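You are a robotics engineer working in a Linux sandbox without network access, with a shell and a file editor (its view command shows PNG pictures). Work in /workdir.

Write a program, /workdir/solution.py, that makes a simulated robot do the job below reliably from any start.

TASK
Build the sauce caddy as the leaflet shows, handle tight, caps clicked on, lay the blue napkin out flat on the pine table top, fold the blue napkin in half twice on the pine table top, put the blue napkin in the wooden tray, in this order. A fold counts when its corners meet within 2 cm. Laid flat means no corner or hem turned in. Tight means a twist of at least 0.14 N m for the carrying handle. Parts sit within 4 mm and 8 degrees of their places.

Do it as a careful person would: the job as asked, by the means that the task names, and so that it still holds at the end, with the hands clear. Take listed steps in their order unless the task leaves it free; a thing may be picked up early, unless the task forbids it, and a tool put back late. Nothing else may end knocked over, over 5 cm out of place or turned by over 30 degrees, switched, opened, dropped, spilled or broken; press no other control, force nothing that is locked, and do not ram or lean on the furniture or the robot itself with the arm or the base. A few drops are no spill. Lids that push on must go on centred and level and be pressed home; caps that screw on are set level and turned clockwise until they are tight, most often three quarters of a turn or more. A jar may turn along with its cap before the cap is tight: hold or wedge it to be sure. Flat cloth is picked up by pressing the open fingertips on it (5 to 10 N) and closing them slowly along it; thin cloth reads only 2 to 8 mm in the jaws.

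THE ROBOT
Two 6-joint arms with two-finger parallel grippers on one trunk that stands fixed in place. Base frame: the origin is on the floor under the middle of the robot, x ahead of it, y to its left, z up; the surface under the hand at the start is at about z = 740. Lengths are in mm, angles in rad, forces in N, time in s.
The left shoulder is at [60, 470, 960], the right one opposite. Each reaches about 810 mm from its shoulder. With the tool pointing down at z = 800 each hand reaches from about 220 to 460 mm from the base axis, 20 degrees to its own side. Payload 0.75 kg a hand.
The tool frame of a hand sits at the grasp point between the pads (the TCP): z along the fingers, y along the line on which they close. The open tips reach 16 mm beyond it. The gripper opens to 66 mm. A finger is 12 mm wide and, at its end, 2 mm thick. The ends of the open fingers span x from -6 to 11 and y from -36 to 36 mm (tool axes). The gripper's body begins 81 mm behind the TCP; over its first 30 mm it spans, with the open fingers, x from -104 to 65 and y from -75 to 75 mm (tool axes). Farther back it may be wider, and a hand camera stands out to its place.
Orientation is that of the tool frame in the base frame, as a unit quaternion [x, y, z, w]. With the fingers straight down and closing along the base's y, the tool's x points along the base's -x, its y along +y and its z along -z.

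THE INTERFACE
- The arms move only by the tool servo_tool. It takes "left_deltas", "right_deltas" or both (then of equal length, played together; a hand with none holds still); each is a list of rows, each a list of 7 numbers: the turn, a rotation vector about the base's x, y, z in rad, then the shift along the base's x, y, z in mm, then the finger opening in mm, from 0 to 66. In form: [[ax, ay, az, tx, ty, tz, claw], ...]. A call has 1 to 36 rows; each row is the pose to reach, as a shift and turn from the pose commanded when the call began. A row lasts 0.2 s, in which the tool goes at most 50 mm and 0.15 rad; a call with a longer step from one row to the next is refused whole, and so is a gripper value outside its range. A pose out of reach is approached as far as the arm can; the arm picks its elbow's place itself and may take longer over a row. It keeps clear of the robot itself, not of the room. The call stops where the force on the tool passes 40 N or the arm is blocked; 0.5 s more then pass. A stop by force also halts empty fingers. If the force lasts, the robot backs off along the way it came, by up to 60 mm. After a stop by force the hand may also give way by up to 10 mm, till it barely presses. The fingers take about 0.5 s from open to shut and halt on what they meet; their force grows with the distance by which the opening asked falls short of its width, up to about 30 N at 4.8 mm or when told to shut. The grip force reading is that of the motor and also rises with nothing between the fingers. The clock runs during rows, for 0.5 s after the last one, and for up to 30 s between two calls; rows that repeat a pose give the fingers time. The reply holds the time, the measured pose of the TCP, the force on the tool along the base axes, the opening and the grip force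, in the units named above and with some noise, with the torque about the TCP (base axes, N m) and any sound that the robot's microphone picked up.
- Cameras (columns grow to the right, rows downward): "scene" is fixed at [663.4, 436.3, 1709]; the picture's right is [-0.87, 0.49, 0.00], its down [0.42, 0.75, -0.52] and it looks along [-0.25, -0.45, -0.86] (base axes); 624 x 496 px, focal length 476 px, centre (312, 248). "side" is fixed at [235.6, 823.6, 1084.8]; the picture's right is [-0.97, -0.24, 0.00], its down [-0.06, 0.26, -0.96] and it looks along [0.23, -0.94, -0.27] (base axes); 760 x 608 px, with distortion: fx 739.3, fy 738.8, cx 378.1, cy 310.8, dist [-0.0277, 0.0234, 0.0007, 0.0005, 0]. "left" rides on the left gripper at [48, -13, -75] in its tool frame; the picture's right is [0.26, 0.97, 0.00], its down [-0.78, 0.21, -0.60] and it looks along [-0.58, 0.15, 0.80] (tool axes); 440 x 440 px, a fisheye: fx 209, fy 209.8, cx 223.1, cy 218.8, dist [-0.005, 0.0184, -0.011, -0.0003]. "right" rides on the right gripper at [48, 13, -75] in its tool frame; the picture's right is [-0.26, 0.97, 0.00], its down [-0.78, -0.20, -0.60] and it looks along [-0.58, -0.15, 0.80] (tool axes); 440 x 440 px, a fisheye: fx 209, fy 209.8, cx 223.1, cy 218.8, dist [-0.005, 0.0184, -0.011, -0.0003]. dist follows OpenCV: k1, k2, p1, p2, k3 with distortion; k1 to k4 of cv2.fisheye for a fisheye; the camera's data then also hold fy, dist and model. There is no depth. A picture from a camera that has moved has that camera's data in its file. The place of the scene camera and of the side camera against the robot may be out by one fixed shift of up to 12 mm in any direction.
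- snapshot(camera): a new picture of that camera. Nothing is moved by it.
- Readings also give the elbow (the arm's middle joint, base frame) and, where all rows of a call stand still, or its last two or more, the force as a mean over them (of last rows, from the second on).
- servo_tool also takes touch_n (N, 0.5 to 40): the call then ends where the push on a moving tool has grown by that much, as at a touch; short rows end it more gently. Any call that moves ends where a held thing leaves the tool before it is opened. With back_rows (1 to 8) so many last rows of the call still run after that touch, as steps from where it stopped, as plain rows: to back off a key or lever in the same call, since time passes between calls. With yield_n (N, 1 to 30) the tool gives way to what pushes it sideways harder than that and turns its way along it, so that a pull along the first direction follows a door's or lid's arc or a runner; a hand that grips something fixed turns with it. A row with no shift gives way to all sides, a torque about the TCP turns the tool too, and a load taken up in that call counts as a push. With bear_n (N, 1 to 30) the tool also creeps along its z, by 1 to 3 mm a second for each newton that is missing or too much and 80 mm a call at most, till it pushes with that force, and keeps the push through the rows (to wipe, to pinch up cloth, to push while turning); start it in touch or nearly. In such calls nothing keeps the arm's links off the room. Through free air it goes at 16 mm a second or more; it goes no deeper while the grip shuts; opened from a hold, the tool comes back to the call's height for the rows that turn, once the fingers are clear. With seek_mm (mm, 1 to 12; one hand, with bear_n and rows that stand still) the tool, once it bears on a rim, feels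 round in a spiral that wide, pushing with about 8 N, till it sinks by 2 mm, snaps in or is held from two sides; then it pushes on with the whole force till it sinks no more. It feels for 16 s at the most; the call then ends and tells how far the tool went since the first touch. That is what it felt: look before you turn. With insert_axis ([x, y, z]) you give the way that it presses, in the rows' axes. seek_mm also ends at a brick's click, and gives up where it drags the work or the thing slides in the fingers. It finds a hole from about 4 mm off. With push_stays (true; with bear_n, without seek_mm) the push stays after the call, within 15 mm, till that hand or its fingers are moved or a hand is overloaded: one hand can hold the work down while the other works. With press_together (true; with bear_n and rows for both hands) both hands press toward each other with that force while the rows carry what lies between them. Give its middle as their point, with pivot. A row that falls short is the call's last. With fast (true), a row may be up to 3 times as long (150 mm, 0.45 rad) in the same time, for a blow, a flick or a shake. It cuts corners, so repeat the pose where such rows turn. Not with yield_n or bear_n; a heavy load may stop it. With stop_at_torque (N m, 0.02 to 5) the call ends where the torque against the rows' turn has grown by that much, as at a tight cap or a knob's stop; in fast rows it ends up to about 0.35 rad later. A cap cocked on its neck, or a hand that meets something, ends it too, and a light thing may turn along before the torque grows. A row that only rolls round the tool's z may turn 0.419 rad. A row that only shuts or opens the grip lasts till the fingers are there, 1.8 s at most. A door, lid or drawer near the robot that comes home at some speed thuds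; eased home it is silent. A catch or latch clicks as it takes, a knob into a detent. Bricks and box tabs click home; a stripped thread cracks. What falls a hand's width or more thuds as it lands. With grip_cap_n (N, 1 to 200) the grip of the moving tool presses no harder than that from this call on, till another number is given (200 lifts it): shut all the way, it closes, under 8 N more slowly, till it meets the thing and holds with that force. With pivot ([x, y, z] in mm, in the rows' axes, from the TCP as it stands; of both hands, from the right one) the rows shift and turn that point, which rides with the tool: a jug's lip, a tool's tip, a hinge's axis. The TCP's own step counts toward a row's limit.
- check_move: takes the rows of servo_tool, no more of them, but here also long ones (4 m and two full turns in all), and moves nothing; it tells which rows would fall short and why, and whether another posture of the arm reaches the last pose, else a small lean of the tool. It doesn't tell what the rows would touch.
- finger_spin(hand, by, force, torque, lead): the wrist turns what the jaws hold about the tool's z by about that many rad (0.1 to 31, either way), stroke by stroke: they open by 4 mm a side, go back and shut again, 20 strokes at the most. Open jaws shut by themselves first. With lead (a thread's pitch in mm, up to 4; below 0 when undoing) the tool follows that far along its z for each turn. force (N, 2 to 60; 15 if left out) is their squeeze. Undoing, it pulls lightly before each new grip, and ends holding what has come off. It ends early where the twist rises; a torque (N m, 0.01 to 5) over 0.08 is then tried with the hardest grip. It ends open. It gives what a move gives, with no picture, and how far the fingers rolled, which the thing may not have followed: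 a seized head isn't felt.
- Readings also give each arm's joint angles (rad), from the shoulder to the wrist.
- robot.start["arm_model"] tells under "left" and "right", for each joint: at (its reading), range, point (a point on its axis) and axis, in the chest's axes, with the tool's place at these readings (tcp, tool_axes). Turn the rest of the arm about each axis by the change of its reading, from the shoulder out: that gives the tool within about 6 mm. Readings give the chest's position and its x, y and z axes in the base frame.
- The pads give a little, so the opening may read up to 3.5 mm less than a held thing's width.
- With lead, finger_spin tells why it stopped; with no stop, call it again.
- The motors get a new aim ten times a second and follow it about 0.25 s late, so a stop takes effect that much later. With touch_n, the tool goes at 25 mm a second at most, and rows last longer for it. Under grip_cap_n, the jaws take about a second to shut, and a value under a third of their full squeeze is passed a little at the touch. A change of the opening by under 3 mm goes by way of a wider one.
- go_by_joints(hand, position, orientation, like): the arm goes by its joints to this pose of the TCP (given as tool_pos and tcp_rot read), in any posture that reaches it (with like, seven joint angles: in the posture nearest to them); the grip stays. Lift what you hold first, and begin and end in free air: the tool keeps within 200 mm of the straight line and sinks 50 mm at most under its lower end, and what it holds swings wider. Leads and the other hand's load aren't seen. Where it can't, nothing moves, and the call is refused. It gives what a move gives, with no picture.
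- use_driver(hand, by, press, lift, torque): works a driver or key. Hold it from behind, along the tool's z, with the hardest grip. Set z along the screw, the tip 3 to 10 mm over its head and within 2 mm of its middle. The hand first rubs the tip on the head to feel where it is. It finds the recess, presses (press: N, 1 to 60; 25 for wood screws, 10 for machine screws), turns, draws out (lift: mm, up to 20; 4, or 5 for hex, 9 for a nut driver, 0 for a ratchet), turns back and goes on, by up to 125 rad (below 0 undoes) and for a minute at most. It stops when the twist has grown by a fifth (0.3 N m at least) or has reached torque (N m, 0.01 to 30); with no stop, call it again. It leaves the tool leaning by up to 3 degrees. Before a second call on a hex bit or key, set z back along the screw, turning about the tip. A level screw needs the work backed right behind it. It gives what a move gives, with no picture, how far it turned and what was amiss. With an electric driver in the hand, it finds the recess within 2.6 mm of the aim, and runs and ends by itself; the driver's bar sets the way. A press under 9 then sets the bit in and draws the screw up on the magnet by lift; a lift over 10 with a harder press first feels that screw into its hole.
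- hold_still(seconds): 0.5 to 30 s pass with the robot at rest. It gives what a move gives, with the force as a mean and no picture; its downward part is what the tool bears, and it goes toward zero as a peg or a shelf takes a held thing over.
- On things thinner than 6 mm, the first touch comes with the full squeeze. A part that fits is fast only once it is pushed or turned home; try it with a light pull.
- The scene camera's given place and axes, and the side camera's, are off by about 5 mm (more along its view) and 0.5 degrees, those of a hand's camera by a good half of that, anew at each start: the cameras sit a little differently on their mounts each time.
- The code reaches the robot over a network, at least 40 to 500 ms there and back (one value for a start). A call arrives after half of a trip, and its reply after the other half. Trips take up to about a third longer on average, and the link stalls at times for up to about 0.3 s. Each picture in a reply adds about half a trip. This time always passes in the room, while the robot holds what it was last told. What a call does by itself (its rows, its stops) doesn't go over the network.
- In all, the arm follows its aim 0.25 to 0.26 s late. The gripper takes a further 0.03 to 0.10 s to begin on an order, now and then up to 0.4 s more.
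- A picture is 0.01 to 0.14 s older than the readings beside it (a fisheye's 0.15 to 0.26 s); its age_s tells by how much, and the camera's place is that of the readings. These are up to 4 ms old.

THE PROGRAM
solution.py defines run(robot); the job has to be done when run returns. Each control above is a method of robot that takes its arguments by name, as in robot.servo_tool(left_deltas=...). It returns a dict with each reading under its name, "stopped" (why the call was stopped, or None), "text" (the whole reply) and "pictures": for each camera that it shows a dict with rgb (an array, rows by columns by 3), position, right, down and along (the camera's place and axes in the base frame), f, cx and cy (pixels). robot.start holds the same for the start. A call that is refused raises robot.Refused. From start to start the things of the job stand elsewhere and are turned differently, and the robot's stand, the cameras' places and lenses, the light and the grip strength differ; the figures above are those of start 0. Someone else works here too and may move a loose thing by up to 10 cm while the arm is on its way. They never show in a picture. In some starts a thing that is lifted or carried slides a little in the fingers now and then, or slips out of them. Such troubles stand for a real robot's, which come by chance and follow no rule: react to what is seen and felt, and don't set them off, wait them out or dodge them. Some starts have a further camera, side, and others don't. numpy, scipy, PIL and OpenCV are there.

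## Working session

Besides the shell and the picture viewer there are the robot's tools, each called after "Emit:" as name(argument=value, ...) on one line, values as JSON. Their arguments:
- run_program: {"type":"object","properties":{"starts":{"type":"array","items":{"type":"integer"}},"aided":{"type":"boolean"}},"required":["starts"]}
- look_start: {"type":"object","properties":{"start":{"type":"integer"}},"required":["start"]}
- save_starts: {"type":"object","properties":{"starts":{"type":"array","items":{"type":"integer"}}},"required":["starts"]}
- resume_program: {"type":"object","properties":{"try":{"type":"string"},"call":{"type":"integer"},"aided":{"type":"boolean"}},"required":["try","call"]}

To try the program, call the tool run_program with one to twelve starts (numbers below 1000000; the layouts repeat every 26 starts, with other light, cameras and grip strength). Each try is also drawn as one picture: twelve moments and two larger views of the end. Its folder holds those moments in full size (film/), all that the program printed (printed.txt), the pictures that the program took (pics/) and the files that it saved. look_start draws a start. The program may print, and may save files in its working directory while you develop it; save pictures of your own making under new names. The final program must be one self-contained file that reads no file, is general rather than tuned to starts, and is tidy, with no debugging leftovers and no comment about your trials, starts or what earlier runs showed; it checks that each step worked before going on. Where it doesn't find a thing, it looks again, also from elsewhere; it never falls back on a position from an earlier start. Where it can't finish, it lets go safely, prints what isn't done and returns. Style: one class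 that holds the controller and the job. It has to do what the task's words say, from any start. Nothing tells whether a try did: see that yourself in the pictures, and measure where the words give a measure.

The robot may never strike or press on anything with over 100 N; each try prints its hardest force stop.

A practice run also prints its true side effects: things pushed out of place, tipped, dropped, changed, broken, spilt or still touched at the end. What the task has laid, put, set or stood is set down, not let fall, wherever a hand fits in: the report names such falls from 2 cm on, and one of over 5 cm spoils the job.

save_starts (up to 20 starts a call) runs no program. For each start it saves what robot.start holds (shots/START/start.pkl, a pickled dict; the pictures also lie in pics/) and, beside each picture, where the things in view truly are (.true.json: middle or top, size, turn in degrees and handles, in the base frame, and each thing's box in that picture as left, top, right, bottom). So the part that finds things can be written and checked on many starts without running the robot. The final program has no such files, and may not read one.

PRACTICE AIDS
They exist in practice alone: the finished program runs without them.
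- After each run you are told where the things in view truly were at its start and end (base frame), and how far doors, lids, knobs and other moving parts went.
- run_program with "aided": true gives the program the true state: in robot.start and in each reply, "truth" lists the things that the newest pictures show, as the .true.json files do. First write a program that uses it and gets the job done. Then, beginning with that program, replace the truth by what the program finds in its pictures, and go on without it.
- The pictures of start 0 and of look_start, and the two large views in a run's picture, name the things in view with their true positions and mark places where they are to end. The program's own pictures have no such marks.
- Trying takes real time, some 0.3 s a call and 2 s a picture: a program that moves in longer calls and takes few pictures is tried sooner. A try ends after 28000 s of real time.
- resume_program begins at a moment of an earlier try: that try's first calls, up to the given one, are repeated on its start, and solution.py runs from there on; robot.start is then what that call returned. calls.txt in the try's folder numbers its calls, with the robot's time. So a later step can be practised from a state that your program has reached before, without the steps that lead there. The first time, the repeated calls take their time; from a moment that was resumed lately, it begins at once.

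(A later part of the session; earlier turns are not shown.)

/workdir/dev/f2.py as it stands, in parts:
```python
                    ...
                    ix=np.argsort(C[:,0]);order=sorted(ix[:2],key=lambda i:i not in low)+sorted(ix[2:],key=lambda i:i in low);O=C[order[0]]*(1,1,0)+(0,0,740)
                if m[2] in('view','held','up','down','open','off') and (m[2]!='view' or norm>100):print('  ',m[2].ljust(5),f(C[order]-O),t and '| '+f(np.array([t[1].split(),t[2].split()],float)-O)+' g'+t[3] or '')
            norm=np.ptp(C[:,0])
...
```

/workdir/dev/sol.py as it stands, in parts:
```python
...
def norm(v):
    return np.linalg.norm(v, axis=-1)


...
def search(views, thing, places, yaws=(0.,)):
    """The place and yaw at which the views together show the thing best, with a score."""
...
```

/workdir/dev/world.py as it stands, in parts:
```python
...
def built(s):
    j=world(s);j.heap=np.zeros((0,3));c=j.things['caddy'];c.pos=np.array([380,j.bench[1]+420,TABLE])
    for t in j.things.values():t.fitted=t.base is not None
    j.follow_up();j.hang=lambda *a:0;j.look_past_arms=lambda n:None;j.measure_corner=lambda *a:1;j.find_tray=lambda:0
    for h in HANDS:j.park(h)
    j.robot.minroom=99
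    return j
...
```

Emit:
run_program(starts=[27,28,29,30,35,36,41,44,45,46,48,51], aided=true)

```text
start 27: the program ran to its end; ended at 1046 s after 532 calls; force stops 0; side effects: none; picture: runs/094_start27/film.png
truly, at the start (base frame, mm): sauce caddy middle [386.0, 11.0, 760.0], turned -73.0 degrees; red squeeze bottle middle [558.0, -99.0, 787.0], turned 172.0 degrees; yellow squeeze bottle middle [595.0, 194.0, 787.0], turned -64.0 degrees; green squeeze bottle middle [623.0, -55.0, 787.0], turned -3.0 degrees; salt shaker middle [706.0, -372.0, 778.0], turned 85.0 degrees; carrying handle middle [342.0, -283.0, 811.0], turned -174.0 degrees; red nozzle cap middle [577.0, 118.0, 756.0], turned -17.0 degrees; yellow nozzle cap middle [445.0, 231.0, 756.0], turned 87.0 degrees; green nozzle cap middle [301.0, -149.0, 756.0], turned 174.0 degrees; blue napkin middle [463.0, -177.0, 760.0], its own corners [[438.0, -135.0, 741.0], [445.0, -256.0, 741.0], [529.0, -243.0, 742.0], [494.0, -64.0, 743.0]], 27% lying open; pine table top top [590.0, -200.0, 740.0], turned 90.0 degrees; tray top [406.0, -464.0, 745.0], turned -87.0 degrees; wooden tray middle [406.0, -464.0, 751.0], turned -87.0 degrees
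truly, at the end (base frame, mm): sauce caddy middle [383.0, 358.0, 760.0], turned -80.0 degrees; red squeeze bottle middle [411.0, 400.0, 795.0], turned 87.0 degrees; yellow squeeze bottle middle [423.0, 329.0, 795.0], turned 85.0 degrees; green squeeze bottle middle [340.0, 387.0, 795.0], turned 47.0 degrees; salt shaker middle [354.0, 314.0, 786.0], turned -128.0 degrees; carrying handle middle [383.0, 358.0, 839.0], turned 90.0 degrees; red nozzle cap middle [411.0, 400.0, 848.0], turned -101.0 degrees; yellow nozzle cap middle [423.0, 329.0, 848.0], turned 113.0 degrees; green nozzle cap middle [340.0, 387.0, 848.0], turned -178.0 degrees; blue napkin middle [399.0, -459.0, 748.0], its own corners [[450.0, -384.0, 750.0], [471.0, -383.0, 746.0], [466.0, -374.0, 751.0], [442.0, -377.0, 750.0]], 28% lying open; pine table top top [590.0, -200.0, 740.0], turned 90.0 degrees; tray top [406.0, -464.0, 745.0], turned -87.0 degrees; wooden tray middle [406.0, -464.0, 751.0], turned -87.0 degrees
All done.

start 28: the program ran to its end; ended at 1410 s after 683 calls; force stops 0; side effects: none; picture: runs/094_start28/film.png
truly, at the start (base frame, mm): sauce caddy middle [417.0, 157.0, 760.0], turned -75.0 degrees; red squeeze bottle middle [571.0, 2.0, 787.0], turned 68.0 degrees; yellow squeeze bottle middle [408.0, 345.0, 787.0], turned 76.0 degrees; green squeeze bottle middle [280.0, 23.0, 787.0], turned -103.0 degrees; salt shaker middle [531.0, -321.0, 778.0], turned 20.0 degrees; carrying handle middle [475.0, 19.0, 811.0], turned -177.0 degrees; red nozzle cap middle [266.0, 206.0, 756.0], turned 91.0 degrees; yellow nozzle cap middle [491.0, 374.0, 756.0], turned -178.0 degrees; green nozzle cap middle [579.0, 181.0, 756.0], turned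 177.0 degrees; blue napkin middle [418.0, -34.0, 762.0], its own corners [[391.0, -5.0, 741.0], [390.0, -109.0, 742.0], [446.0, -30.0, 777.0], [385.0, 53.0, 741.0]], 20% lying open; pine table top top [540.0, -100.0, 740.0], turned 90.0 degrees; tray top [471.0, -493.0, 745.0], turned 88.0 degrees
truly, at the end (base frame, mm): sauce caddy middle [334.0, 468.0, 760.0], turned -75.0 degrees; red squeeze bottle middle [358.0, 512.0, 795.0], turned -13.0 degrees; yellow squeeze bottle middle [377.0, 443.0, 795.0], turned -120.0 degrees; green squeeze bottle middle [288.0, 493.0, 795.0], turned 115.0 degrees; salt shaker middle [307.0, 424.0, 786.0], turned -160.0 degrees; carrying handle middle [334.0, 468.0, 839.0], turned 179.0 degrees; red nozzle cap middle [358.0, 512.0, 848.0], turned -36.0 degrees; yellow nozzle cap middle [377.0, 443.0, 848.0], turned -129.0 degrees; green nozzle cap middle [288.0, 493.0, 848.0], turned -180.0 degrees; blue napkin middle [342.0, -2.0, 742.0], its own corners [[343.0, -151.0, 742.0], [356.0, 140.0, 746.0], [258.0, 144.0, 745.0], [277.0, -150.0, 741.0]], 48% lying open; pine table top top [540.0, -100.0, 740.0], turned 90.0 degrees; tray top [471.0, -493.0, 745.0], turned 88.0 degrees; wooden tray middle [471.0, -493.0, 751.0], turned 88.0 degrees
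KeyError: 'time'

start 29: the program ran to its end; ended at 1398 s after 693 calls; force stops 0; side effects: none; picture: runs/094_start29/film.png
truly, at the start (base frame, mm): sauce caddy middle [422.0, 314.0, 760.0], turned 151.0 degrees; red squeeze bottle middle [557.0, -1.0, 787.0], turned 1.0 degrees; yellow squeeze bottle middle [569.0, 372.0, 787.0], turned 51.0 degrees; green squeeze bottle middle [494.0, 93.0, 787.0], turned -131.0 degrees; salt shaker middle [709.0, -366.0, 778.0], turned -156.0 degrees; carrying handle middle [529.0, -193.0, 811.0], turned -126.0 degrees; red nozzle cap middle [380.0, 93.0, 756.0], turned 81.0 degrees; yellow nozzle cap middle [623.0, -77.0, 756.0], turned -27.0 degrees; green nozzle cap middle [415.0, 40.0, 756.0], turned 168.0 degrees; blue napkin middle [456.0, -153.0, 760.0], its own corners [[440.0, -113.0, 741.0], [407.0, -227.0, 743.0], [497.0, -74.0, 770.0], [514.0, -61.0, 741.0]], 21% lying open; pine table top top [590.0, -100.0, 740.0], turned 90.0 degrees; tray top [409.0, -366.0, 745.0], turned -95.0 degrees; wooden tray middle [409.0, -366.0, 751.0], turned -95.0 degrees; leaflet middle [786.0, -74.0, 873.0], turned -92.0 degrees
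truly, at the end (base frame, mm): sauce caddy middle [392.0, 449.0, 760.0], turned 146.0 degrees; red squeeze bottle middle [400.0, 399.0, 795.0], turned 152.0 degrees; yellow squeeze bottle middle [341.0, 439.0, 795.0], turned 73.0 degrees; green squeeze bottle middle [441.0, 459.0, 795.0], turned 115.0 degrees; salt shaker middle [382.0, 501.0, 786.0], turned 110.0 degrees; carrying handle middle [392.0, 449.0, 839.0], turned -64.0 degrees; red nozzle cap middle [400.0, 399.0, 848.0], turned -134.0 degrees; yellow nozzle cap middle [341.0, 439.0, 848.0], turned 83.0 degrees; green nozzle cap middle [441.0, 459.0, 848.0], turned 66.0 degrees; blue napkin middle [418.0, -14.0, 742.0], its own corners [[556.0, -165.0, 746.0], [266.0, -142.0, 741.0], [283.0, 146.0, 743.0], [573.0, 116.0, 741.0]], 97% lying open; pine table top top [590.0, -100.0, 740.0], turned 90.0 degrees; tray top [409.0, -366.0, 745.0], turned -95.0 degrees; wooden tray middle [409.0, -366.0, 751.0], turned -95.0 degrees
KeyError: 'time'

start 30: the program ran to its end; ended at 1389 s after 692 calls; force stops 0; side effects: none; picture: runs/094_start30/film.png
truly, at the start (base frame, mm): sauce caddy middle [365.0, 435.0, 760.0], turned -13.0 degrees; red squeeze bottle middle [309.0, 68.0, 787.0], turned -29.0 degrees; yellow squeeze bottle middle [285.0, 157.0, 787.0], turned 95.0 degrees; green squeeze bottle middle [340.0, 234.0, 787.0], turned -80.0 degrees; salt shaker middle [681.0, -360.0, 778.0], turned -99.0 degrees; carrying handle middle [546.0, -118.0, 811.0], turned -105.0 degrees; red nozzle cap middle [730.0, 300.0, 756.0], turned 151.0 degrees; yellow nozzle cap middle [389.0, 86.0, 756.0], turned -90.0 degrees; green nozzle cap middle [592.0, 240.0, 756.0],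 turned 161.0 degrees; blue napkin middle [427.0, -75.0, 757.0], its own corners [[415.0, -29.0, 741.0], [399.0, -149.0, 740.0], [437.0, -146.0, 741.0], [475.0, 57.0, 741.0]], 31% lying open; pine table top top [540.0, -50.0, 740.0], turned 90.0 degrees; tray top [436.0, -369.0, 745.0], turned -105.0 degrees
truly, at the end (base frame, mm): sauce caddy middle [368.0, 434.0, 760.0], turned -15.0 degrees; red squeeze bottle middle [343.0, 478.0, 795.0], turned -29.0 degrees; yellow squeeze bottle middle [411.0, 458.0, 795.0], turned -4.0 degrees; green squeeze bottle middle [323.0, 408.0, 795.0], turned -5.0 degrees; salt shaker middle [392.0, 389.0, 786.0], turned 41.0 degrees; carrying handle middle [368.0, 434.0, 839.0], turned -30.0 degrees; red nozzle cap middle [343.0, 478.0, 848.0], turned 92.0 degrees; yellow nozzle cap middle [411.0, 458.0, 848.0], turned -178.0 degrees; green nozzle cap middle [323.0, 408.0, 848.0], turned -157.0 degrees; blue napkin middle [394.0, 71.0, 742.0], its own corners [[536.0, 138.0, 741.0], [534.0, 136.0, 749.0], [264.0, 151.0, 753.0], [245.0, 141.0, 747.0]], 49% lying open; pine table top top [540.0, -50.0, 740.0], turned 90.0 degrees; tray top [436.0, -369.0, 745.0], turned -105.0 degrees; wooden tray middle [436.0, -369.0, 751.0], turned -105.0 degrees; leaflet middle [736.0, -53.0, 873.0], turned -89.0 degrees
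KeyError: 'time'

start 35: the program ran to its end; ended at 1402 s after 713 calls; force stops 0; side effects: none; picture: runs/094_start35/film.png
truly, at the start (base frame, mm): sauce caddy middle [368.0, 109.0, 760.0], turned 120.0 degrees; red squeeze bottle middle [550.0, 12.0, 787.0], turned -71.0 degrees; yellow squeeze bottle middle [578.0, 387.0, 787.0], turned 155.0 degrees; green squeeze bottle middle [670.0, 312.0, 787.0], turned 102.0 degrees; salt shaker middle [495.0, -235.0, 778.0], turned -54.0 degrees; carrying handle middle [596.0, -282.0, 811.0], turned -98.0 degrees; red nozzle cap middle [510.0, 248.0, 756.0], turned 17.0 degrees; yellow nozzle cap middle [531.0, 135.0, 756.0], turned -147.0 degrees; green nozzle cap middle [383.0, 300.0, 756.0], turned 137.0 degrees; blue napkin middle [476.0, -124.0, 762.0], its own corners [[441.0, -105.0, 741.0], [472.0, -211.0, 742.0], [426.0, -122.0, 771.0], [462.0, -31.0, 741.0]], 20% lying open; pine table top top [590.0, -100.0, 740.0], turned 90.0 degrees; tray top [449.0, -498.0, 745.0], turned -87.0 degrees; wooden tray middle [449.0, -498.0, 751.0], turned -87.0 degrees; leaflet middle [752.0, -3.0, 873.0], turned -95.0 degrees
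truly, at the end (base frame, mm): sauce caddy middle [412.0, 448.0, 760.0], turned 117.0 degrees; red squeeze bottle middle [395.0, 399.0, 795.0], turned 54.0 degrees; yellow squeeze bottle middle [363.0, 463.0, 795.0], turned 149.0 degrees; green squeeze bottle middle [459.0, 433.0, 795.0], turned -102.0 degrees; salt shaker middle [427.0, 496.0, 786.0], turned -82.0 degrees; carrying handle middle [412.0, 448.0, 839.0], turned -45.0 degrees; red nozzle cap middle [395.0, 399.0, 848.0], turned 107.0 degrees; yellow nozzle cap middle [363.0, 463.0, 848.0], turned -130.0 degrees; green nozzle cap middle [459.0, 433.0, 848.0], turned -171.0 degrees; blue napkin middle [539.0, 3.0, 744.0], its own corners [[418.0, -61.0, 744.0], [565.0, 190.0, 741.0], [431.0, 72.0, 741.0], [558.0, -178.0, 752.0]], 52% lying open; pine table top top [590.0, -100.0, 740.0], turned 90.0 degrees; tray top [449.0, -498.0, 745.0], turned -87.0 degrees; wooden tray middle [449.0, -498.0, 751.0], turned -87.0 degrees
KeyError: 'time'

start 36: the program ran to its end; ended at 1262 s after 564 calls; force stops 0; side effects: none; picture: runs/094_start36/film.png
truly, at the start (base frame, mm): sauce caddy middle [329.0, 269.0, 760.0], turned 88.0 degrees; red squeeze bottle middle [378.0, 121.0, 787.0], turned 38.0 degrees; yellow squeeze bottle middle [534.0, 43.0, 787.0], turned 65.0 degrees; green squeeze bottle middle [658.0, 307.0, 787.0], turned -63.0 degrees; salt shaker middle [520.0, -180.0, 778.0], turned 136.0 degrees; carrying handle middle [414.0, -179.0, 811.0], turned 32.0 degrees; red nozzle cap middle [482.0, 410.0, 756.0], turned -103.0 degrees; yellow nozzle cap middle [447.0, 205.0, 756.0], turned 116.0 degrees; green nozzle cap middle [535.0, -76.0, 756.0], turned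 -82.0 degrees; blue napkin middle [373.0, -81.0, 765.0], its own corners [[344.0, -55.0, 741.0], [366.0, -160.0, 743.0], [315.0, -66.0, 754.0], [367.0, 33.0, 741.0]], 21% lying open; pine table top top [540.0, -50.0, 740.0], turned 90.0 degrees; tray top [575.0, -419.0, 745.0], turned -48.0 degrees; leaflet middle [705.0, 43.0, 873.0], turned -94.0 degrees
truly, at the end (base frame, mm): sauce caddy middle [354.0, 488.0, 760.0], turned 90.0 degrees; red squeeze bottle middle [303.0, 457.0, 802.0], turned 120.0 degrees; yellow squeeze bottle middle [317.0, 523.0, 795.0], turned 63.0 degrees; green squeeze bottle middle [389.0, 451.0, 795.0], turned 116.0 degrees; salt shaker middle [389.0, 523.0, 786.0], turned 71.0 degrees; carrying handle middle [354.0, 488.0, 839.0], turned 85.0 degrees; red nozzle cap middle [282.0, 463.0, 850.0], turned -72.0 degrees; yellow nozzle cap middle [317.0, 523.0, 848.0], turned 116.0 degrees; green nozzle cap middle [389.0, 451.0, 848.0], turned 99.0 degrees; blue napkin middle [590.0, -424.0, 748.0], its own corners [[606.0, -325.0, 746.0], [631.0, -346.0, 755.0], [611.0, -327.0, 753.0], [606.0, -325.0, 747.0]], 27% lying open; pine table top top [540.0, -50.0, 740.0], turned 90.0 degrees; tray top [575.0, -419.0, 745.0], turned -48.0 degrees
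All done.

start 41: the program ran to its end; ended at 1402 s after 663 calls; force stops 0; side effects: none; picture: runs/094_start41/film.png
truly, at the start (base frame, mm): sauce caddy middle [383.0, 394.0, 760.0], turned 91.0 degrees; red squeeze bottle middle [456.0, 217.0, 787.0], turned 29.0 degrees; yellow squeeze bottle middle [317.0, 252.0, 787.0], turned -55.0 degrees; green squeeze bottle middle [571.0, 471.0, 787.0], turned 123.0 degrees; salt shaker middle [515.0, 31.0, 778.0], turned -176.0 degrees; carrying handle middle [367.0, -52.0, 811.0], turned -44.0 degrees; red nozzle cap middle [565.0, 277.0, 756.0], turned 153.0 degrees; yellow nozzle cap middle [416.0, 509.0, 756.0], turned 88.0 degrees; green nozzle cap middle [588.0, 122.0, 756.0], turned -109.0 degrees; blue napkin middle [477.0, 109.0, 762.0], its own corners [[452.0, 130.0, 741.0], [447.0, 17.0, 743.0], [451.0, 89.0, 787.0], [524.0, 218.0, 741.0]], 22% lying open; tray top [405.0, -315.0, 745.0], turned 49.0 degrees; wooden tray middle [405.0, -315.0, 751.0], turned 49.0 degrees
truly, at the end (base frame, mm): sauce caddy middle [389.0, 401.0, 760.0], turned 85.0 degrees; red squeeze bottle middle [348.0, 369.0, 795.0], turned 102.0 degrees; yellow squeeze bottle middle [354.0, 440.0, 795.0], turned -63.0 degrees; green squeeze bottle middle [420.0, 363.0, 795.0], turned -121.0 degrees; salt shaker middle [428.0, 433.0, 786.0], turned 117.0 degrees; carrying handle middle [389.0, 401.0, 839.0], turned -4.0 degrees; red nozzle cap middle [348.0, 369.0, 848.0], turned -148.0 degrees; yellow nozzle cap middle [354.0, 440.0, 848.0], turned 107.0 degrees; green nozzle cap middle [420.0, 363.0, 848.0], turned 102.0 degrees; blue napkin middle [438.0, 9.0, 742.0], its own corners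 [[553.0, 162.0, 741.0], [536.0, -85.0, 748.0], [309.0, -144.0, 753.0], [301.0, 123.0, 741.0]], 93% lying open; pine table top top [540.0, 50.0, 740.0], turned 90.0 degrees; tray top [405.0, -315.0, 745.0], turned 49.0 degrees; wooden tray middle [405.0, -315.0, 751.0], turned 49.0 degrees; leaflet middle [765.0, 161.0, 873.0], turned -92.0 degrees
KeyError: 'time'

start 44: the program ran to its end; ended at 1406 s after 696 calls; force stops 0; side effects: none; picture: runs/094_start44/film.png
truly, at the start (base frame, mm): sauce caddy middle [338.0, 195.0, 760.0], turned -87.0 degrees; red squeeze bottle middle [340.0, 18.0, 787.0], turned -5.0 degrees; yellow squeeze bottle middle [548.0, 317.0, 787.0], turned -73.0 degrees; green squeeze bottle middle [497.0, 211.0, 787.0], turned -137.0 degrees; salt shaker middle [540.0, -206.0, 778.0], turned 96.0 degrees; carrying handle middle [477.0, -239.0, 811.0], turned -106.0 degrees; red nozzle cap middle [502.0, 35.0, 756.0], turned -5.0 degrees; yellow nozzle cap middle [313.0, -102.0, 756.0], turned -50.0 degrees; green nozzle cap middle [555.0, -135.0, 756.0], turned -28.0 degrees; blue napkin middle [428.0, -141.0, 759.0], its own corners [[389.0, -133.0, 745.0], [400.0, -229.0, 742.0], [396.0, -67.0, 769.0], [410.0, -52.0, 741.0]], 19% lying open; pine table top top [540.0, -150.0, 740.0], turned 90.0 degrees; tray top [612.0, -491.0, 745.0], turned -71.0 degrees; wooden tray middle [612.0, -491.0, 751.0], turned -71.0 degrees; leaflet middle [716.0, -54.0, 873.0], turned -88.0 degrees
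truly, at the end (base frame, mm): sauce caddy middle [383.0, 400.0, 760.0], turned -88.0 degrees; red squeeze bottle middle [416.0, 438.0, 795.0], turned -72.0 degrees; yellow squeeze bottle middle [420.0, 364.0, 795.0], turned 81.0 degrees; green squeeze bottle middle [344.0, 434.0, 795.0], turned -144.0 degrees; salt shaker middle [348.0, 362.0, 786.0], turned 102.0 degrees; carrying handle middle [383.0, 400.0, 839.0], turned -21.0 degrees; red nozzle cap middle [416.0, 438.0, 848.0], turned -87.0 degrees; yellow nozzle cap middle [420.0, 364.0, 848.0], turned 150.0 degrees; green nozzle cap middle [344.0, 434.0, 848.0], turned 25.0 degrees; blue napkin middle [305.0, 39.0, 745.0], its own corners [[254.0, 126.0, 741.0], [259.0, 113.0, 743.0], [247.0, 90.0, 766.0], [269.0, 125.0, 750.0]], 26% lying open; pine table top top [540.0, -150.0, 740.0], turned 90.0 degrees; tray top [612.0, -491.0, 745.0], turned -71.0 degrees; leaflet middle [716.0, -54.0, 873.0], turned -88.0 degrees
KeyError: 'time'

start 45: the program ran to its end; ended at 1446 s after 659 calls; force stops 0; side effects: none; picture: runs/094_start45/film.png
truly, at the start (base frame, mm): sauce caddy middle [386.0, 328.0, 760.0], turned -64.0 degrees; red squeeze bottle middle [336.0, -7.0, 787.0], turned 41.0 degrees; yellow squeeze bottle middle [586.0, 157.0, 787.0], turned 135.0 degrees; green squeeze bottle middle [597.0, 318.0, 787.0], turned -34.0 degrees; salt shaker middle [469.0, -132.0, 778.0], turned 126.0 degrees; carrying handle middle [388.0, -152.0, 811.0], turned 141.0 degrees; red nozzle cap middle [565.0, 459.0, 756.0], turned -59.0 degrees; yellow nozzle cap middle [406.0, 58.0, 756.0], turned -43.0 degrees; green nozzle cap middle [647.0, 389.0, 756.0], turned 81.0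 degrees; blue napkin middle [482.0, 42.0, 764.0], its own corners [[476.0, 72.0, 741.0], [425.0, -60.0, 743.0], [431.0, 63.0, 766.0], [548.0, 130.0, 741.0]], 23% lying open; pine table top top [590.0, 0.0, 740.0], turned 90.0 degrees; tray top [409.0, -306.0, 745.0], turned -89.0 degrees; wooden tray middle [409.0, -306.0, 751.0], turned -89.0 degrees
truly, at the end (base frame, mm): sauce caddy middle [391.0, 478.0, 760.0], turned -65.0 degrees; red squeeze bottle middle [406.0, 526.0, 795.0], turned -10.0 degrees; yellow squeeze bottle middle [437.0, 461.0, 795.0], turned -59.0 degrees; green squeeze bottle middle [342.0, 496.0, 795.0], turned -30.0 degrees; salt shaker middle [372.0, 431.0, 786.0], turned -95.0 degrees; carrying handle middle [391.0, 478.0, 839.0], turned -166.0 degrees; red nozzle cap middle [406.0, 526.0, 848.0], turned 176.0 degrees; yellow nozzle cap middle [437.0, 461.0, 848.0], turned 126.0 degrees; green nozzle cap middle [342.0, 496.0, 848.0], turned 68.0 degrees; blue napkin middle [456.0, 2.0, 742.0], its own corners [[309.0, 153.0, 741.0], [597.0, 135.0, 741.0], [605.0, -148.0, 741.0], [331.0, -114.0, 752.0]], 96% lying open; pine table top top [590.0, 0.0, 740.0], turned 90.0 degrees; tray top [409.0, -306.0, 745.0], turned -89.0 degrees; wooden tray middle [409.0, -306.0, 751.0], turned -89.0 degrees; leaflet middle [790.0, 184.0, 873.0], turned -91.0 degrees
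KeyError: 'time'

start 46: the program ran to its end; ended at 1395 s after 604 calls; force stops 0; side effects: none; picture: runs/094_start46/film.png
truly, at the start (base frame, mm): sauce caddy middle [339.0, 420.0, 760.0], turned -105.0 degrees; red squeeze bottle middle [486.0, 490.0, 787.0], turned -92.0 degrees; yellow squeeze bottle middle [332.0, 267.0, 787.0], turned 39.0 degrees; green squeeze bottle middle [320.0, 561.0, 787.0], turned 34.0 degrees; salt shaker middle [678.0, -213.0, 778.0], turned -81.0 degrees; carrying handle middle [686.0, 12.0, 811.0], turned 149.0 degrees; red nozzle cap middle [548.0, 367.0, 756.0], turned 171.0 degrees; yellow nozzle cap middle [501.0, 174.0, 756.0], turned -64.0 degrees; green nozzle cap middle [583.0, 263.0, 756.0], turned 128.0 degrees; blue napkin middle [383.0, 47.0, 770.0], its own corners [[385.0, 62.0, 741.0], [402.0, -56.0, 750.0], [362.0, 97.0, 783.0], [408.0, 145.0, 741.0]], 15% lying open; pine table top top [540.0, 100.0, 740.0], turned 90.0 degrees; tray top [420.0, -124.0, 745.0], turned -78.0 degrees; wooden tray middle [420.0, -124.0, 751.0], turned -78.0 degrees; leaflet middle [732.0, 272.0, 873.0], turned -90.0 degrees
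truly, at the end (base frame, mm): sauce caddy middle [452.0, 648.0, 760.0], turned -107.0 degrees; red squeeze bottle middle [497.0, 671.0, 795.0], turned 126.0 degrees; yellow squeeze bottle middle [475.0, 603.0, 795.0], turned -178.0 degrees; green squeeze bottle middle [427.0, 692.0, 795.0], turned -44.0 degrees; salt shaker middle [407.0, 625.0, 786.0], turned 26.0 degrees; carrying handle middle [452.0, 648.0, 839.0], turned 157.0 degrees; red nozzle cap middle [497.0, 671.0, 848.0], turned 43.0 degrees; yellow nozzle cap middle [475.0, 603.0, 848.0], turned 77.0 degrees; green nozzle cap middle [427.0, 692.0, 848.0], turned 76.0 degrees; blue napkin middle [393.0, -275.0, 758.0], its own corners [[410.0, -227.0, 746.0], [373.0, -454.0, 750.0], [334.0, -314.0, 746.0], [468.0, -138.0, 750.0]], 40% lying open; pine table top top [540.0, 100.0, 740.0], turned 90.0 degrees; tray top [424.0, -281.0, 745.0], turned -5.0 degrees; wooden tray middle [424.0, -281.0, 751.0], turned -5.0 degrees
KeyError: 'time'

start 48: the program ran to its end; ended at 1224 s after 520 calls; force stops 0; side effects: none; picture: runs/094_start48/film.png
truly, at the start (base frame, mm): sauce caddy middle [391.0, 423.0, 760.0], turned 109.0 degrees; red squeeze bottle middle [415.0, 252.0, 787.0], turned 64.0 degrees; yellow squeeze bottle middle [537.0, 415.0, 787.0], turned -168.0 degrees; green squeeze bottle middle [296.0, 5.0, 787.0], turned -92.0 degrees; salt shaker middle [610.0, -116.0, 778.0], turned -40.0 degrees; carrying handle middle [404.0, -92.0, 811.0], turned 87.0 degrees; red nozzle cap middle [492.0, 155.0, 756.0], turned 91.0 degrees; yellow nozzle cap middle [532.0, 287.0, 756.0], turned -5.0 degrees; green nozzle cap middle [573.0, 153.0, 756.0], turned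 45.0 degrees; blue napkin middle [480.0, 43.0, 761.0], its own corners [[447.0, 80.0, 742.0], [466.0, -33.0, 741.0], [482.0, 133.0, 777.0], [459.0, 147.0, 744.0]], 19% lying open; pine table top top [590.0, 0.0, 740.0], turned 90.0 degrees; tray top [601.0, -428.0, 745.0], turned -164.0 degrees
truly, at the end (base frame, mm): sauce caddy middle [396.0, 426.0, 760.0], turned 111.0 degrees; red squeeze bottle middle [376.0, 380.0, 795.0], turned 154.0 degrees; yellow squeeze bottle middle [349.0, 447.0, 795.0], turned 163.0 degrees; green squeeze bottle middle [441.0, 406.0, 795.0], turned 115.0 degrees; salt shaker middle [417.0, 474.0, 786.0], turned -16.0 degrees; carrying handle middle [396.0, 426.0, 839.0], turned 50.0 degrees; red nozzle cap middle [376.0, 380.0, 848.0], turned -131.0 degrees; yellow nozzle cap middle [349.0, 447.0, 848.0], turned -4.0 degrees; green nozzle cap middle [441.0, 406.0, 848.0], turned -173.0 degrees; blue napkin middle [587.0, -429.0, 751.0], its own corners [[627.0, -343.0, 748.0], [642.0, -328.0, 753.0], [578.0, -353.0, 748.0], [542.0, -424.0, 755.0]], 28% lying open; pine table top top [590.0, 0.0, 740.0], turned 90.0 degrees; tray top [601.0, -428.0, 745.0], turned -164.0 degrees
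All done.

start 51: the program ran to its end; ended at 1400 s after 663 calls; force stops 0; side effects: none; picture: runs/094_start51/film.png
truly, at the start (base frame, mm): sauce caddy middle [371.0, 106.0, 760.0], turned 35.0 degrees; red squeeze bottle middle [365.0, 259.0, 787.0], turned 150.0 degrees; yellow squeeze bottle middle [622.0, -46.0, 787.0], turned 141.0 degrees; green squeeze bottle middle [575.0, 273.0, 787.0], turned 39.0 degrees; salt shaker middle [512.0, -233.0, 778.0], turned -18.0 degrees; carrying handle middle [603.0, -161.0, 811.0], turned -158.0 degrees; red nozzle cap middle [411.0, 355.0, 756.0], turned -95.0 degrees; yellow nozzle cap middle [521.0, 66.0, 756.0], turned -174.0 degrees; green nozzle cap middle [390.0, -37.0, 756.0], turned 31.0 degrees; blue napkin middle [459.0, -74.0, 763.0], its own corners [[427.0, -45.0, 743.0], [421.0, -161.0, 743.0], [435.0, -83.0, 786.0], [474.0, 25.0, 741.0]], 20% lying open; pine table top top [590.0, -100.0, 740.0], turned 90.0 degrees; tray top [463.0, -465.0, 745.0], turned -117.0 degrees; wooden tray middle [463.0, -465.0, 751.0], turned -117.0 degrees
truly, at the end (base frame, mm): sauce caddy middle [383.0, 475.0, 760.0], turned 29.0 degrees; red squeeze bottle middle [333.0, 489.0, 795.0], turned 173.0 degrees; yellow squeeze bottle middle [395.0, 525.0, 795.0], turned 149.0 degrees; green squeeze bottle middle [368.0, 428.0, 795.0], turned 129.0 degrees; salt shaker middle [432.0, 462.0, 786.0], turned -142.0 degrees; carrying handle middle [383.0, 475.0, 839.0], turned -119.0 degrees; red nozzle cap middle [333.0, 489.0, 848.0], turned 168.0 degrees; green nozzle cap middle [368.0, 428.0, 848.0], turned 141.0 degrees; blue napkin middle [382.0, 167.0, 751.0], its own corners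 [[414.0, 131.0, 754.0], [371.0, 26.0, 745.0], [373.0, 93.0, 741.0], [376.0, 251.0, 755.0]], 29% lying open; pine table top top [590.0, -100.0, 740.0], turned 90.0 degrees; tray top [463.0, -465.0, 745.0], turned -117.0 degrees; leaflet middle [784.0, 14.0, 873.0], turned -89.0 degrees
Trouble: the left arm does not get to where it is sent.
KeyError: 'time'
```

```bash
cd /workdir/dev; cat > ov.py <<'E'
import sys,glob,re,numpy as np
for d in sorted(glob.glob(f'/workdir/runs/{int(sys.argv[1]):03d}_start*'),key=lambda d:int(d.split('start')[1])):
    o=d[23:]+': ';step=''
    for l in open(d+'/log.txt'):
        t=re.match(r'(\d+) t(\d+)',l)
        if m:=re.search(r'VAR (\w)',l):o+=m[1]
        if 'BUILT' in l:o+=f' built@{t[2]}'
        if m:=re.search(r'STEP (\w+)',l):step=m[1];o+=f'\n     {step[5:]}@{t[2]}#{t[1]}'
        if m:=re.search(r'NAP (\w+) (\[\[.*?\]\]) open (\d+)',l):
            C=np.array(eval(m[2]),float);D=np.sort(np.linalg.norm(C[:,None]-C,axis=2),1)
            o+=' '+(m[3]+'%' if not step else 'e%d'%(D[:,1].max() if D.max()>240 else D.max()))
        if m:=re.search(r'UNTIDY (\S+) (\S+)',l):o+=f' [{m[1]} {m[2]}]'*(not o.endswith(']'))
        if m:=re.search(r'LYING (\S+)',l):o+=' ly%.2f'%float(m[1])
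        if 'LOST' in l:o+=' LOST'
        if '> mend' in l:o+=' mend'
        if '> shake_out' in l:o+=' \n   shake'*bool(step)+' T';step=''
        if '> spread' in l:o+=' S';step=''
        if '> smooth_hem' in l:o+=' h'
        if 'STOP' in l and 'leaves' in l or 'left the' in l:o+=' SLIP'
        if 'END' in l:o+=' end@'+t[2]+' real '+l.split()[-3]
    print(o)
E
python3 ov.py 94; python3 f1.py 94
```

```text
27: A built@605 28% T 41% S 68% S 95% h 95% h 94%
     across@814#402 e15 [9.1 0.04]
     along@886#445 e15 ly0.00 e23 [5.1 0.03]
     into_tray@986#504 e29 [23.3 0.03] end@1046 real 1245
28: B SLIP SLIP built@787 24% T 44% S 97% h 97% h 97%
     across@950#453 e20 [9.2 0.02]
     along@1023#495 e20 ly0.00 LOST e199 [115.3 0.56] e199 
   shake T 36% S 79% S 97% h 97% h 97%
     across@1341#641 e98 end@1409 real 1602
29: B built@622 21% T 31% S 60% S 95% h 96% h 97%
     across@848#413 e61 [9.3 0.51] mend e12 [8.9 0.05]
     along@958#479 e13 ly0.12 e90 [5.1 0.34] mend e79 [7.2 0.24] 
   shake T 27% 27% 27% T T 62% S 78% S 94% h 97% h 97% end@1398 real 1756
30: A built@550 31% T 46% S 80% S 79% S 99% h 98% h 98%
     across@817#389 e55 [7.7 0.45] mend e3 [5.6 0.03]
     along@932#458 e3 ly0.19 LOST e211 [107.2 0.4] e211 
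   shake T 58% S 69% S 96% h 96% h 95%
     across@1248#613 e19 [8.2 0.33] mend e20 [8.8 0.1]
     along@1360#680 e22 end@1388 real 1727
35: B built@542 20% T 35% S 79% S 83% h 85% h 85% S 98% h 99% h 99%
     across@943#466 e4 [7.0 0.06]
     along@1009#509 e4 ly0.19 e151 [11.9 0.48] mend e125 [14.6 0.84] 
   shake T 27% T 25% 25% S 29% SLIP S 52% end@1402 real 1843
36: A built@644 21% T 44% S 86% h 87% h 87% S 97% h 98% h 97%
     across@956#414 e3 [7.3 0.03]
     along@1071#474 e5 ly0.00 e29 [10.0 0.05]
     into_tray@1190#535 e33 [15.5 0.17] end@1262 real 1453
41: A built@542 22% T 36% S 55% S 96% h 97% h 97%
     across@761#362 e15 [7.0 0.02]
     along@831#405 e16 ly0.40 e77 [5.5 0.42] mend e23 [4.0 0.03]
     into_tray@1022#500 e21 e21 [24.5 0.06] 
   shake T 31% T 29% T 28% S 45% S 93% end@1401 real 1807
44: B built@623 19% T 31% T 34% S SLIP 39% S 92% h 95% h 95% S 89% h 89% h 88% S 97% h 99% h 98%
     across@1146#552 e13 [7.3 0.03]
     along@1229#602 e13 ly0.00 e48 [15.1 0.35] mend e44 end@1406 real 1750
45: A built@584 23% T 37% 37% S 60% S 92% h 95% h 96%
     across@851#376 e59 [21.5 0.28] mend e29 [11.0 0.02]
     along@993#452 e30 ly0.00 LOST e195 [81.7 0.3] e195 
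   shake T 46% S 85% h 85% h 88% S 93% h 92% h 95% S 96% end@1445 real 1782
46: A built@610 15% T T 47% T 36% T 38% T 42% T T 38% T T 37% 37% T 32% 32% T 46% 46% S 67% 67% T 39% T SLIP 41% T T 31% T 51% T 40% end@1395 real 1736
48: B SLIP built@685 21% T 53% S 71% S 97% h 96% h 94%
     across@942#392 e69 [6.8 0.17]
     along@1026#433 e68 ly0.00 e135 [4.6 0.1]
     into_tray@1149#492 e138 [23.0 0.1] end@1223 real 1350
51: A built@724 20% T 40% S 61% S 96% h 94% h 95% S 96% h 95% h 95%
     across@1056#495 e19 [10.0 0.56] mend e18 [9.3 0.53] 
   shake T 24% 24% T 28% 28% T 29% 29% end@1399 real 1612
94 27 L  bite(21,16) T(32,28,39) down(32,34,37) open(18,18,11) wiped(18,18,11) off(11,9,9) z1 4.0
94 27 R  bite(20,22) T(39,23,39) down(30,23,58) open(26,-7,44) wiped(1,-10,1) off(1,-14,2) z1 1.0
94 28 L  bite(19,22) T(24,14,49) down(26,10,68) open(-12,-10,1) wiped(-12,-10,1) off(-17,-12,1) z1 1.0
94 28 R  bite(19,13) T(36,28,49) down(37,29,61) open(3,10,2) wiped(3,10,2) off(-2,6,1) z1 1.0
94 28 L  bite(24,19) T(40,29,48) down(37,32,61) open(46,33,46) wiped(97,-2,8) off(98,4,6) z1 5.0
94 28 R  bite(21,14) T(36,25,46) down(45,17,55) open(39,17,55) wiped(64,0,3) off(66,-1,2) z1 1.0
94 29 L  bite(21,17) T(33,34,49) down(31,36,46) open(13,22,24) wiped(13,22,24) off(-10,17,12) z1 1.0
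94 29 R  bite(18,19) T(43,19,48) down(43,20,67) open(51,-4,25) wiped(51,-4,25) off(58,-3,22) z1 1.0
94 30 L  bite(15,19) T(36,27,39) down(26,29,56) open(27,15,41) wiped(7,13,33) off(4,13,28) z1 1.0
94 30 R  bite(15,18) T(39,26,40) down(30,24,59) open(37,11,38) wiped(37,11,38) off(53,0,16) z1 1.0
94 30 L  bite(20,14) T(37,30,40) down(33,32,39) open(25,17,24) wiped(24,17,24) off(3,8,9) z1 1.0
94 30 R  bite(16,20) T(36,22,40) down(25,30,46) open(25,15,44) wiped(26,15,44) off(-4,17,15) z1 7.0
94 35 L  bite(16,22) T(39,30,46) down(36,33,67) open(0,3,2) wiped(0,3,2) off(-1,4,1) z1 1.0
94 35 R  bite(20,17) T(33,27,46) down(31,29,43) open(2,2,7) wiped(2,2,7) off(0,1,3) z1 1.0
94 36 L  bite(32,47) T(43,35,39) down(42,36,37) open(-1,0,14) wiped(-1,0,14) off(-1,-1,9) z1 6.0
94 36 R  bite(15,21) T(29,30,39) down(22,32,51) open(-2,6,10) wiped(-2,6,10) off(-1,1,3) z1 1.0
94 41 L  bite(18,21) T(35,23,40) down(35,25,39) open(21,2,18) wiped(21,2,18) off(11,-5,12) z1 2.0
94 41 R  bite(22,15) T(32,27,41) down(30,32,38) open(8,11,15) wiped(8,11,15) off(4,7,13) z1 1.0
94 44 L  bite(15,39) T(42,36,46) down(44,33,46) open(12,6,8) wiped(12,6,8) off(12,1,5) z1 1.0
94 44 R  bite(21,15) T(44,18,47) down(46,19,68) open(18,-3,5) wiped(18,-3,5) off(12,3,5) z1 1.0
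94 45 L  bite(31,25) T(25,20,35) down(26,17,35) open(50,4,32) wiped(50,4,32) off(56,-13,10) z1 1.0
94 45 R  bite(15,24) T(41,28,40) down(58,24,35) open(58,4,3) wiped(58,4,3) off(59,3,4) z1 1.0
94 48 L  bite(26,17) T(37,30,47) down(37,31,45) open(48,9,3) wiped(48,9,3) off(51,7,3) z1 5.0
94 48 R  bite(26,16) T(40,19,47) down(42,23,46) open(65,-3,12) wiped(65,-3,12) off(69,0,8) z1 6.0
94 51 L  bite(43,44) T(51,34,40) down(56,31,40) open(28,12,29) wiped(28,12,29) off(3,1,14) z1 9.0
94 51 R  bite(20,23) T(35,28,40) down(41,26,39) open(7,22,9) wiped(7,22,9) off(1,18,11) z1 4.0
```

```bash
cd /workdir/dev; sed -i "s/in('view','held','up','down','open','off')/in('view','lying','down','open','off','brushed','mended')/" f2.py; python3 f2.py 94 | grep -v AIM
```

```text
== 094_start27 fold_along
   view  (0,0,1) (-14,0,2) (277,-13,10) (286,-2,5) 
   lying (9,0,1) (-4,0,3) (266,-26,33) (265,-25,34) | (262,-22,31) (267,-121,6) g1.8 2.0
   down  (11,3,1) (-1,3,3) (29,-19,45) (28,-19,46) | (31,-14,43) (27,-117,43) g1.8 2.3
   open  (11,3,1) (-2,3,2) (-2,-17,4) (5,-7,9) | (32,-13,42) (27,-118,42) g29.8 29.6
   off   (0,24,1) (-13,26,2) (-17,8,4) (-12,20,5) | (3,-6,81) (3,-730,306) g56.1 29.6
== 094_start28 fold_along
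   view  (0,0,1) (6,2,1) (288,13,1) (276,-4,1) 
   lying (10,-2,1) (16,0,1) (271,-14,32) (270,-11,27) | (268,-16,32) (289,-109,7) g1.7 1.4
   view  (135,-235,1) (158,-65,1) (154,134,15) (163,-105,1) 
   view  (308,-289,4) (310,-3,6) (17,8,4) (23,-283,1) 
== 094_start29 fold_along
   view  (0,0,1) (0,-4,2) (287,3,9) (292,-7,1) 
   lying (8,-1,1) (8,-5,2) (274,-21,45) (289,-8,1) | (269,-20,32) (282,-116,6) g1.2 2.0
   down  (7,-1,1) (6,-5,1) (50,-16,67) (98,-12,6) | (53,-14,52) (55,-114,54) g1.4 1.8
   open  (6,-1,1) (5,-6,1) (15,0,1) (94,-14,5) | (50,-14,50) (54,-116,51) g30.1 29.4
   off   (-15,23,1) (-17,18,1) (-7,28,1) (72,2,4) | (15,-7,79) (12,-739,306) g56.3 29.4
   brushed (-19,20,1) (-21,16,1) (-11,26,1) (66,-5,4) | (11,457,305) (35,-101,76) g66.1 66.2
   mended (-39,6,0) (-40,2,1) (-32,13,0) (39,-7,4) | (-2,9,79) (10,-739,305) g61.9 62.2
   view  (148,-119,1) (101,102,11) (123,-79,8) (124,-303,7) 
   view  (301,-25,1) (11,5,3) (-6,-283,1) (284,-306,6) 
== 094_start30 fold_along
   view  (0,0,1) (0,1,3) (294,-3,1) (297,-4,1) 
   lying (12,-7,1) (12,-7,3) (271,-25,32) (295,-15,1) | (276,-27,32) (281,-131,7) g1.3 1.7
   view  (87,-258,11) (169,-63,1) (151,93,9) (235,-60,1) 
   view  (87,-258,11) (169,-63,1) (151,93,9) (235,-60,1) 
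   view  (93,-251,11) (170,-79,1) (153,106,3) (165,-48,1) 
   view  (-6,-299,10) (27,-19,1) (312,-52,1) (276,-331,1) 
== 094_start30 fold_along
   view  (1,-1,7) (292,-4,1) (290,-6,9) (20,9,13) 
== 094_start35 fold_along
   view  (0,0,1) (2,0,3) (287,-1,1) (291,-3,1) 
   lying (9,-5,1) (11,-5,3) (265,-25,32) (284,-14,1) | (266,-26,32) (273,-132,12) g1.4 1.8
   down  (7,-5,1) (8,-5,3) (49,-20,50) (125,-107,7) | (50,-21,50) (52,-129,53) g1.3 1.8
   open  (7,-5,1) (7,-5,3) (32,-4,13) (121,-107,6) | (49,-20,48) (51,-130,51) g30.4 30.5
   off   (-3,2,1) (-3,3,3) (15,13,13) (113,-94,4) | (14,-13,79) (10,-743,304) g56.0 30.5
   view  (-3,2,1) (-3,3,3) (15,13,13) (113,-94,4) 
   brushed (-5,-2,1) (-6,-2,3) (13,9,12) (104,-93,3) | (10,452,305) (54,-117,78) g65.7 65.8
   mended (-19,-12,1) (-21,-13,3) (-3,2,12) (74,-95,3) | (13,4,79) (11,-743,304) g62.3 61.8
   open  (246,-322,12) (126,-217,4) (256,40,1) (147,-72,1) | (286,13,7) (286,-307,7) g39.8 39.8
   view  (284,-324,12) (144,-207,4) (291,44,1) (157,-74,1) 
== 094_start36 fold_along
   view  (0,0,1) (2,0,4) (288,-7,10) (287,-7,5) 
   lying (8,1,1) (10,1,4) (273,-32,42) (266,-26,38) | (270,-32,29) (270,-127,5) g2.2 2.2
   down  (4,0,1) (6,0,4) (33,-15,53) (38,-11,51) | (39,-16,42) (40,-116,42) g2.0 2.2
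   open  (4,0,1) (5,0,2) (10,10,6) (27,11,9) | (38,-14,40) (39,-119,38) g30.2 30.4
   off   (-26,38,1) (-25,38,2) (-19,47,4) (0,50,8) | (11,-7,80) (34,-742,305) g55.8 30.4
== 094_start41 fold_along
   view  (0,0,1) (8,-5,12) (298,-9,12) (293,4,3) 
   lying (12,-5,1) (19,-10,13) (280,-24,50) (293,-3,10) | (277,-25,34) (287,-118,8) g1.8 2.1
   down  (8,-5,1) (11,-10,12) (38,-19,58) (89,-9,4) | (45,-21,43) (49,-119,42) g1.8 2.3
   open  (7,-4,1) (9,-9,8) (6,-16,6) (86,-5,4) | (44,-20,41) (48,-119,40) g29.8 30.1
   off   (-4,4,1) (-1,1,7) (-5,-1,7) (72,10,2) | (15,-13,80) (30,-739,304) g56.1 30.1
   brushed (-9,3,1) (-7,1,8) (-11,-1,8) (29,15,6) | (29,457,305) (57,-116,77) g65.8 65.9
   mended (-51,-1,1) (-48,-3,8) (-52,-6,8) (-36,11,8) | (6,-7,77) (27,-739,307) g62.2 61.4
== 094_start44 fold_along
   view  (0,0,1) (4,-12,5) (290,-15,5) (290,-4,1) 
   lying (9,0,1) (14,-12,4) (271,-27,46) (270,-28,35) | (270,-31,36) (275,-125,9) g2.1 1.4
   down  (12,4,1) (17,-9,4) (51,-14,57) (49,-17,47) | (48,-18,48) (37,-114,53) g2.0 1.4
   open  (12,4,1) (17,-8,3) (-2,-33,27) (32,-15,10) | (47,-16,46) (37,-116,50) g29.5 30.3
   off   (10,9,1) (14,-2,3) (-5,-29,27) (21,1,13) | (18,-6,83) (29,-742,306) g55.6 30.3
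   brushed (11,6,1) (17,-5,3) (-2,-34,27) (26,3,12) | (29,453,303) (44,-117,76) g66.1 65.7
   mended (0,-18,1) (5,-31,3) (-7,-54,26) (15,-19,10) | (14,-3,79) (28,-741,305) g61.5 62.0
== 094_start45 fold_along
   view  (0,0,1) (7,15,14) (295,9,7) (277,-15,1) 
   lying (9,2,1) (18,18,14) (270,-8,27) (275,-20,1) | (275,-14,16) (288,-110,7) g1.7 1.5
   view  (110,-219,1) (102,-67,1) (111,127,23) (143,-69,6) 
   view  (19,-315,14) (10,-38,14) (285,-11,11) (257,-255,1) 
   view  (267,-260,14) (-3,-253,14) (-25,24,8) (237,-8,1) 
   view  (302,-268,9) (18,-250,15) (4,24,9) (268,-3,1) 
   open  (291,-281,1) (305,5,29) (35,54,1) (33,-214,12) | (291,17,4) (292,-268,5) g40.3 39.7
   view  (334,-274,1) (326,9,1) (38,27,1) (60,-240,12) 
== 094_start48 fold_along
   view  (0,0,6) (2,-68,10) (280,-57,3) (285,-4,6) 
   lying (12,-11,6) (15,-78,8) (284,-73,12) (264,-26,37) | (259,-27,33) (269,-133,11) g1.6 2.3
   down  (10,-11,6) (14,-78,9) (68,-133,13) (54,-24,54) | (52,-26,51) (53,-135,53) g1.6 2.1
   open  (10,-11,7) (13,-78,5) (67,-133,12) (23,-27,9) | (51,-26,50) (52,-136,51) g30.3 29.9
   off   (11,-10,8) (14,-79,3) (68,-133,12) (21,-20,3) | (16,-17,79) (10,-748,304) g55.8 29.9
```

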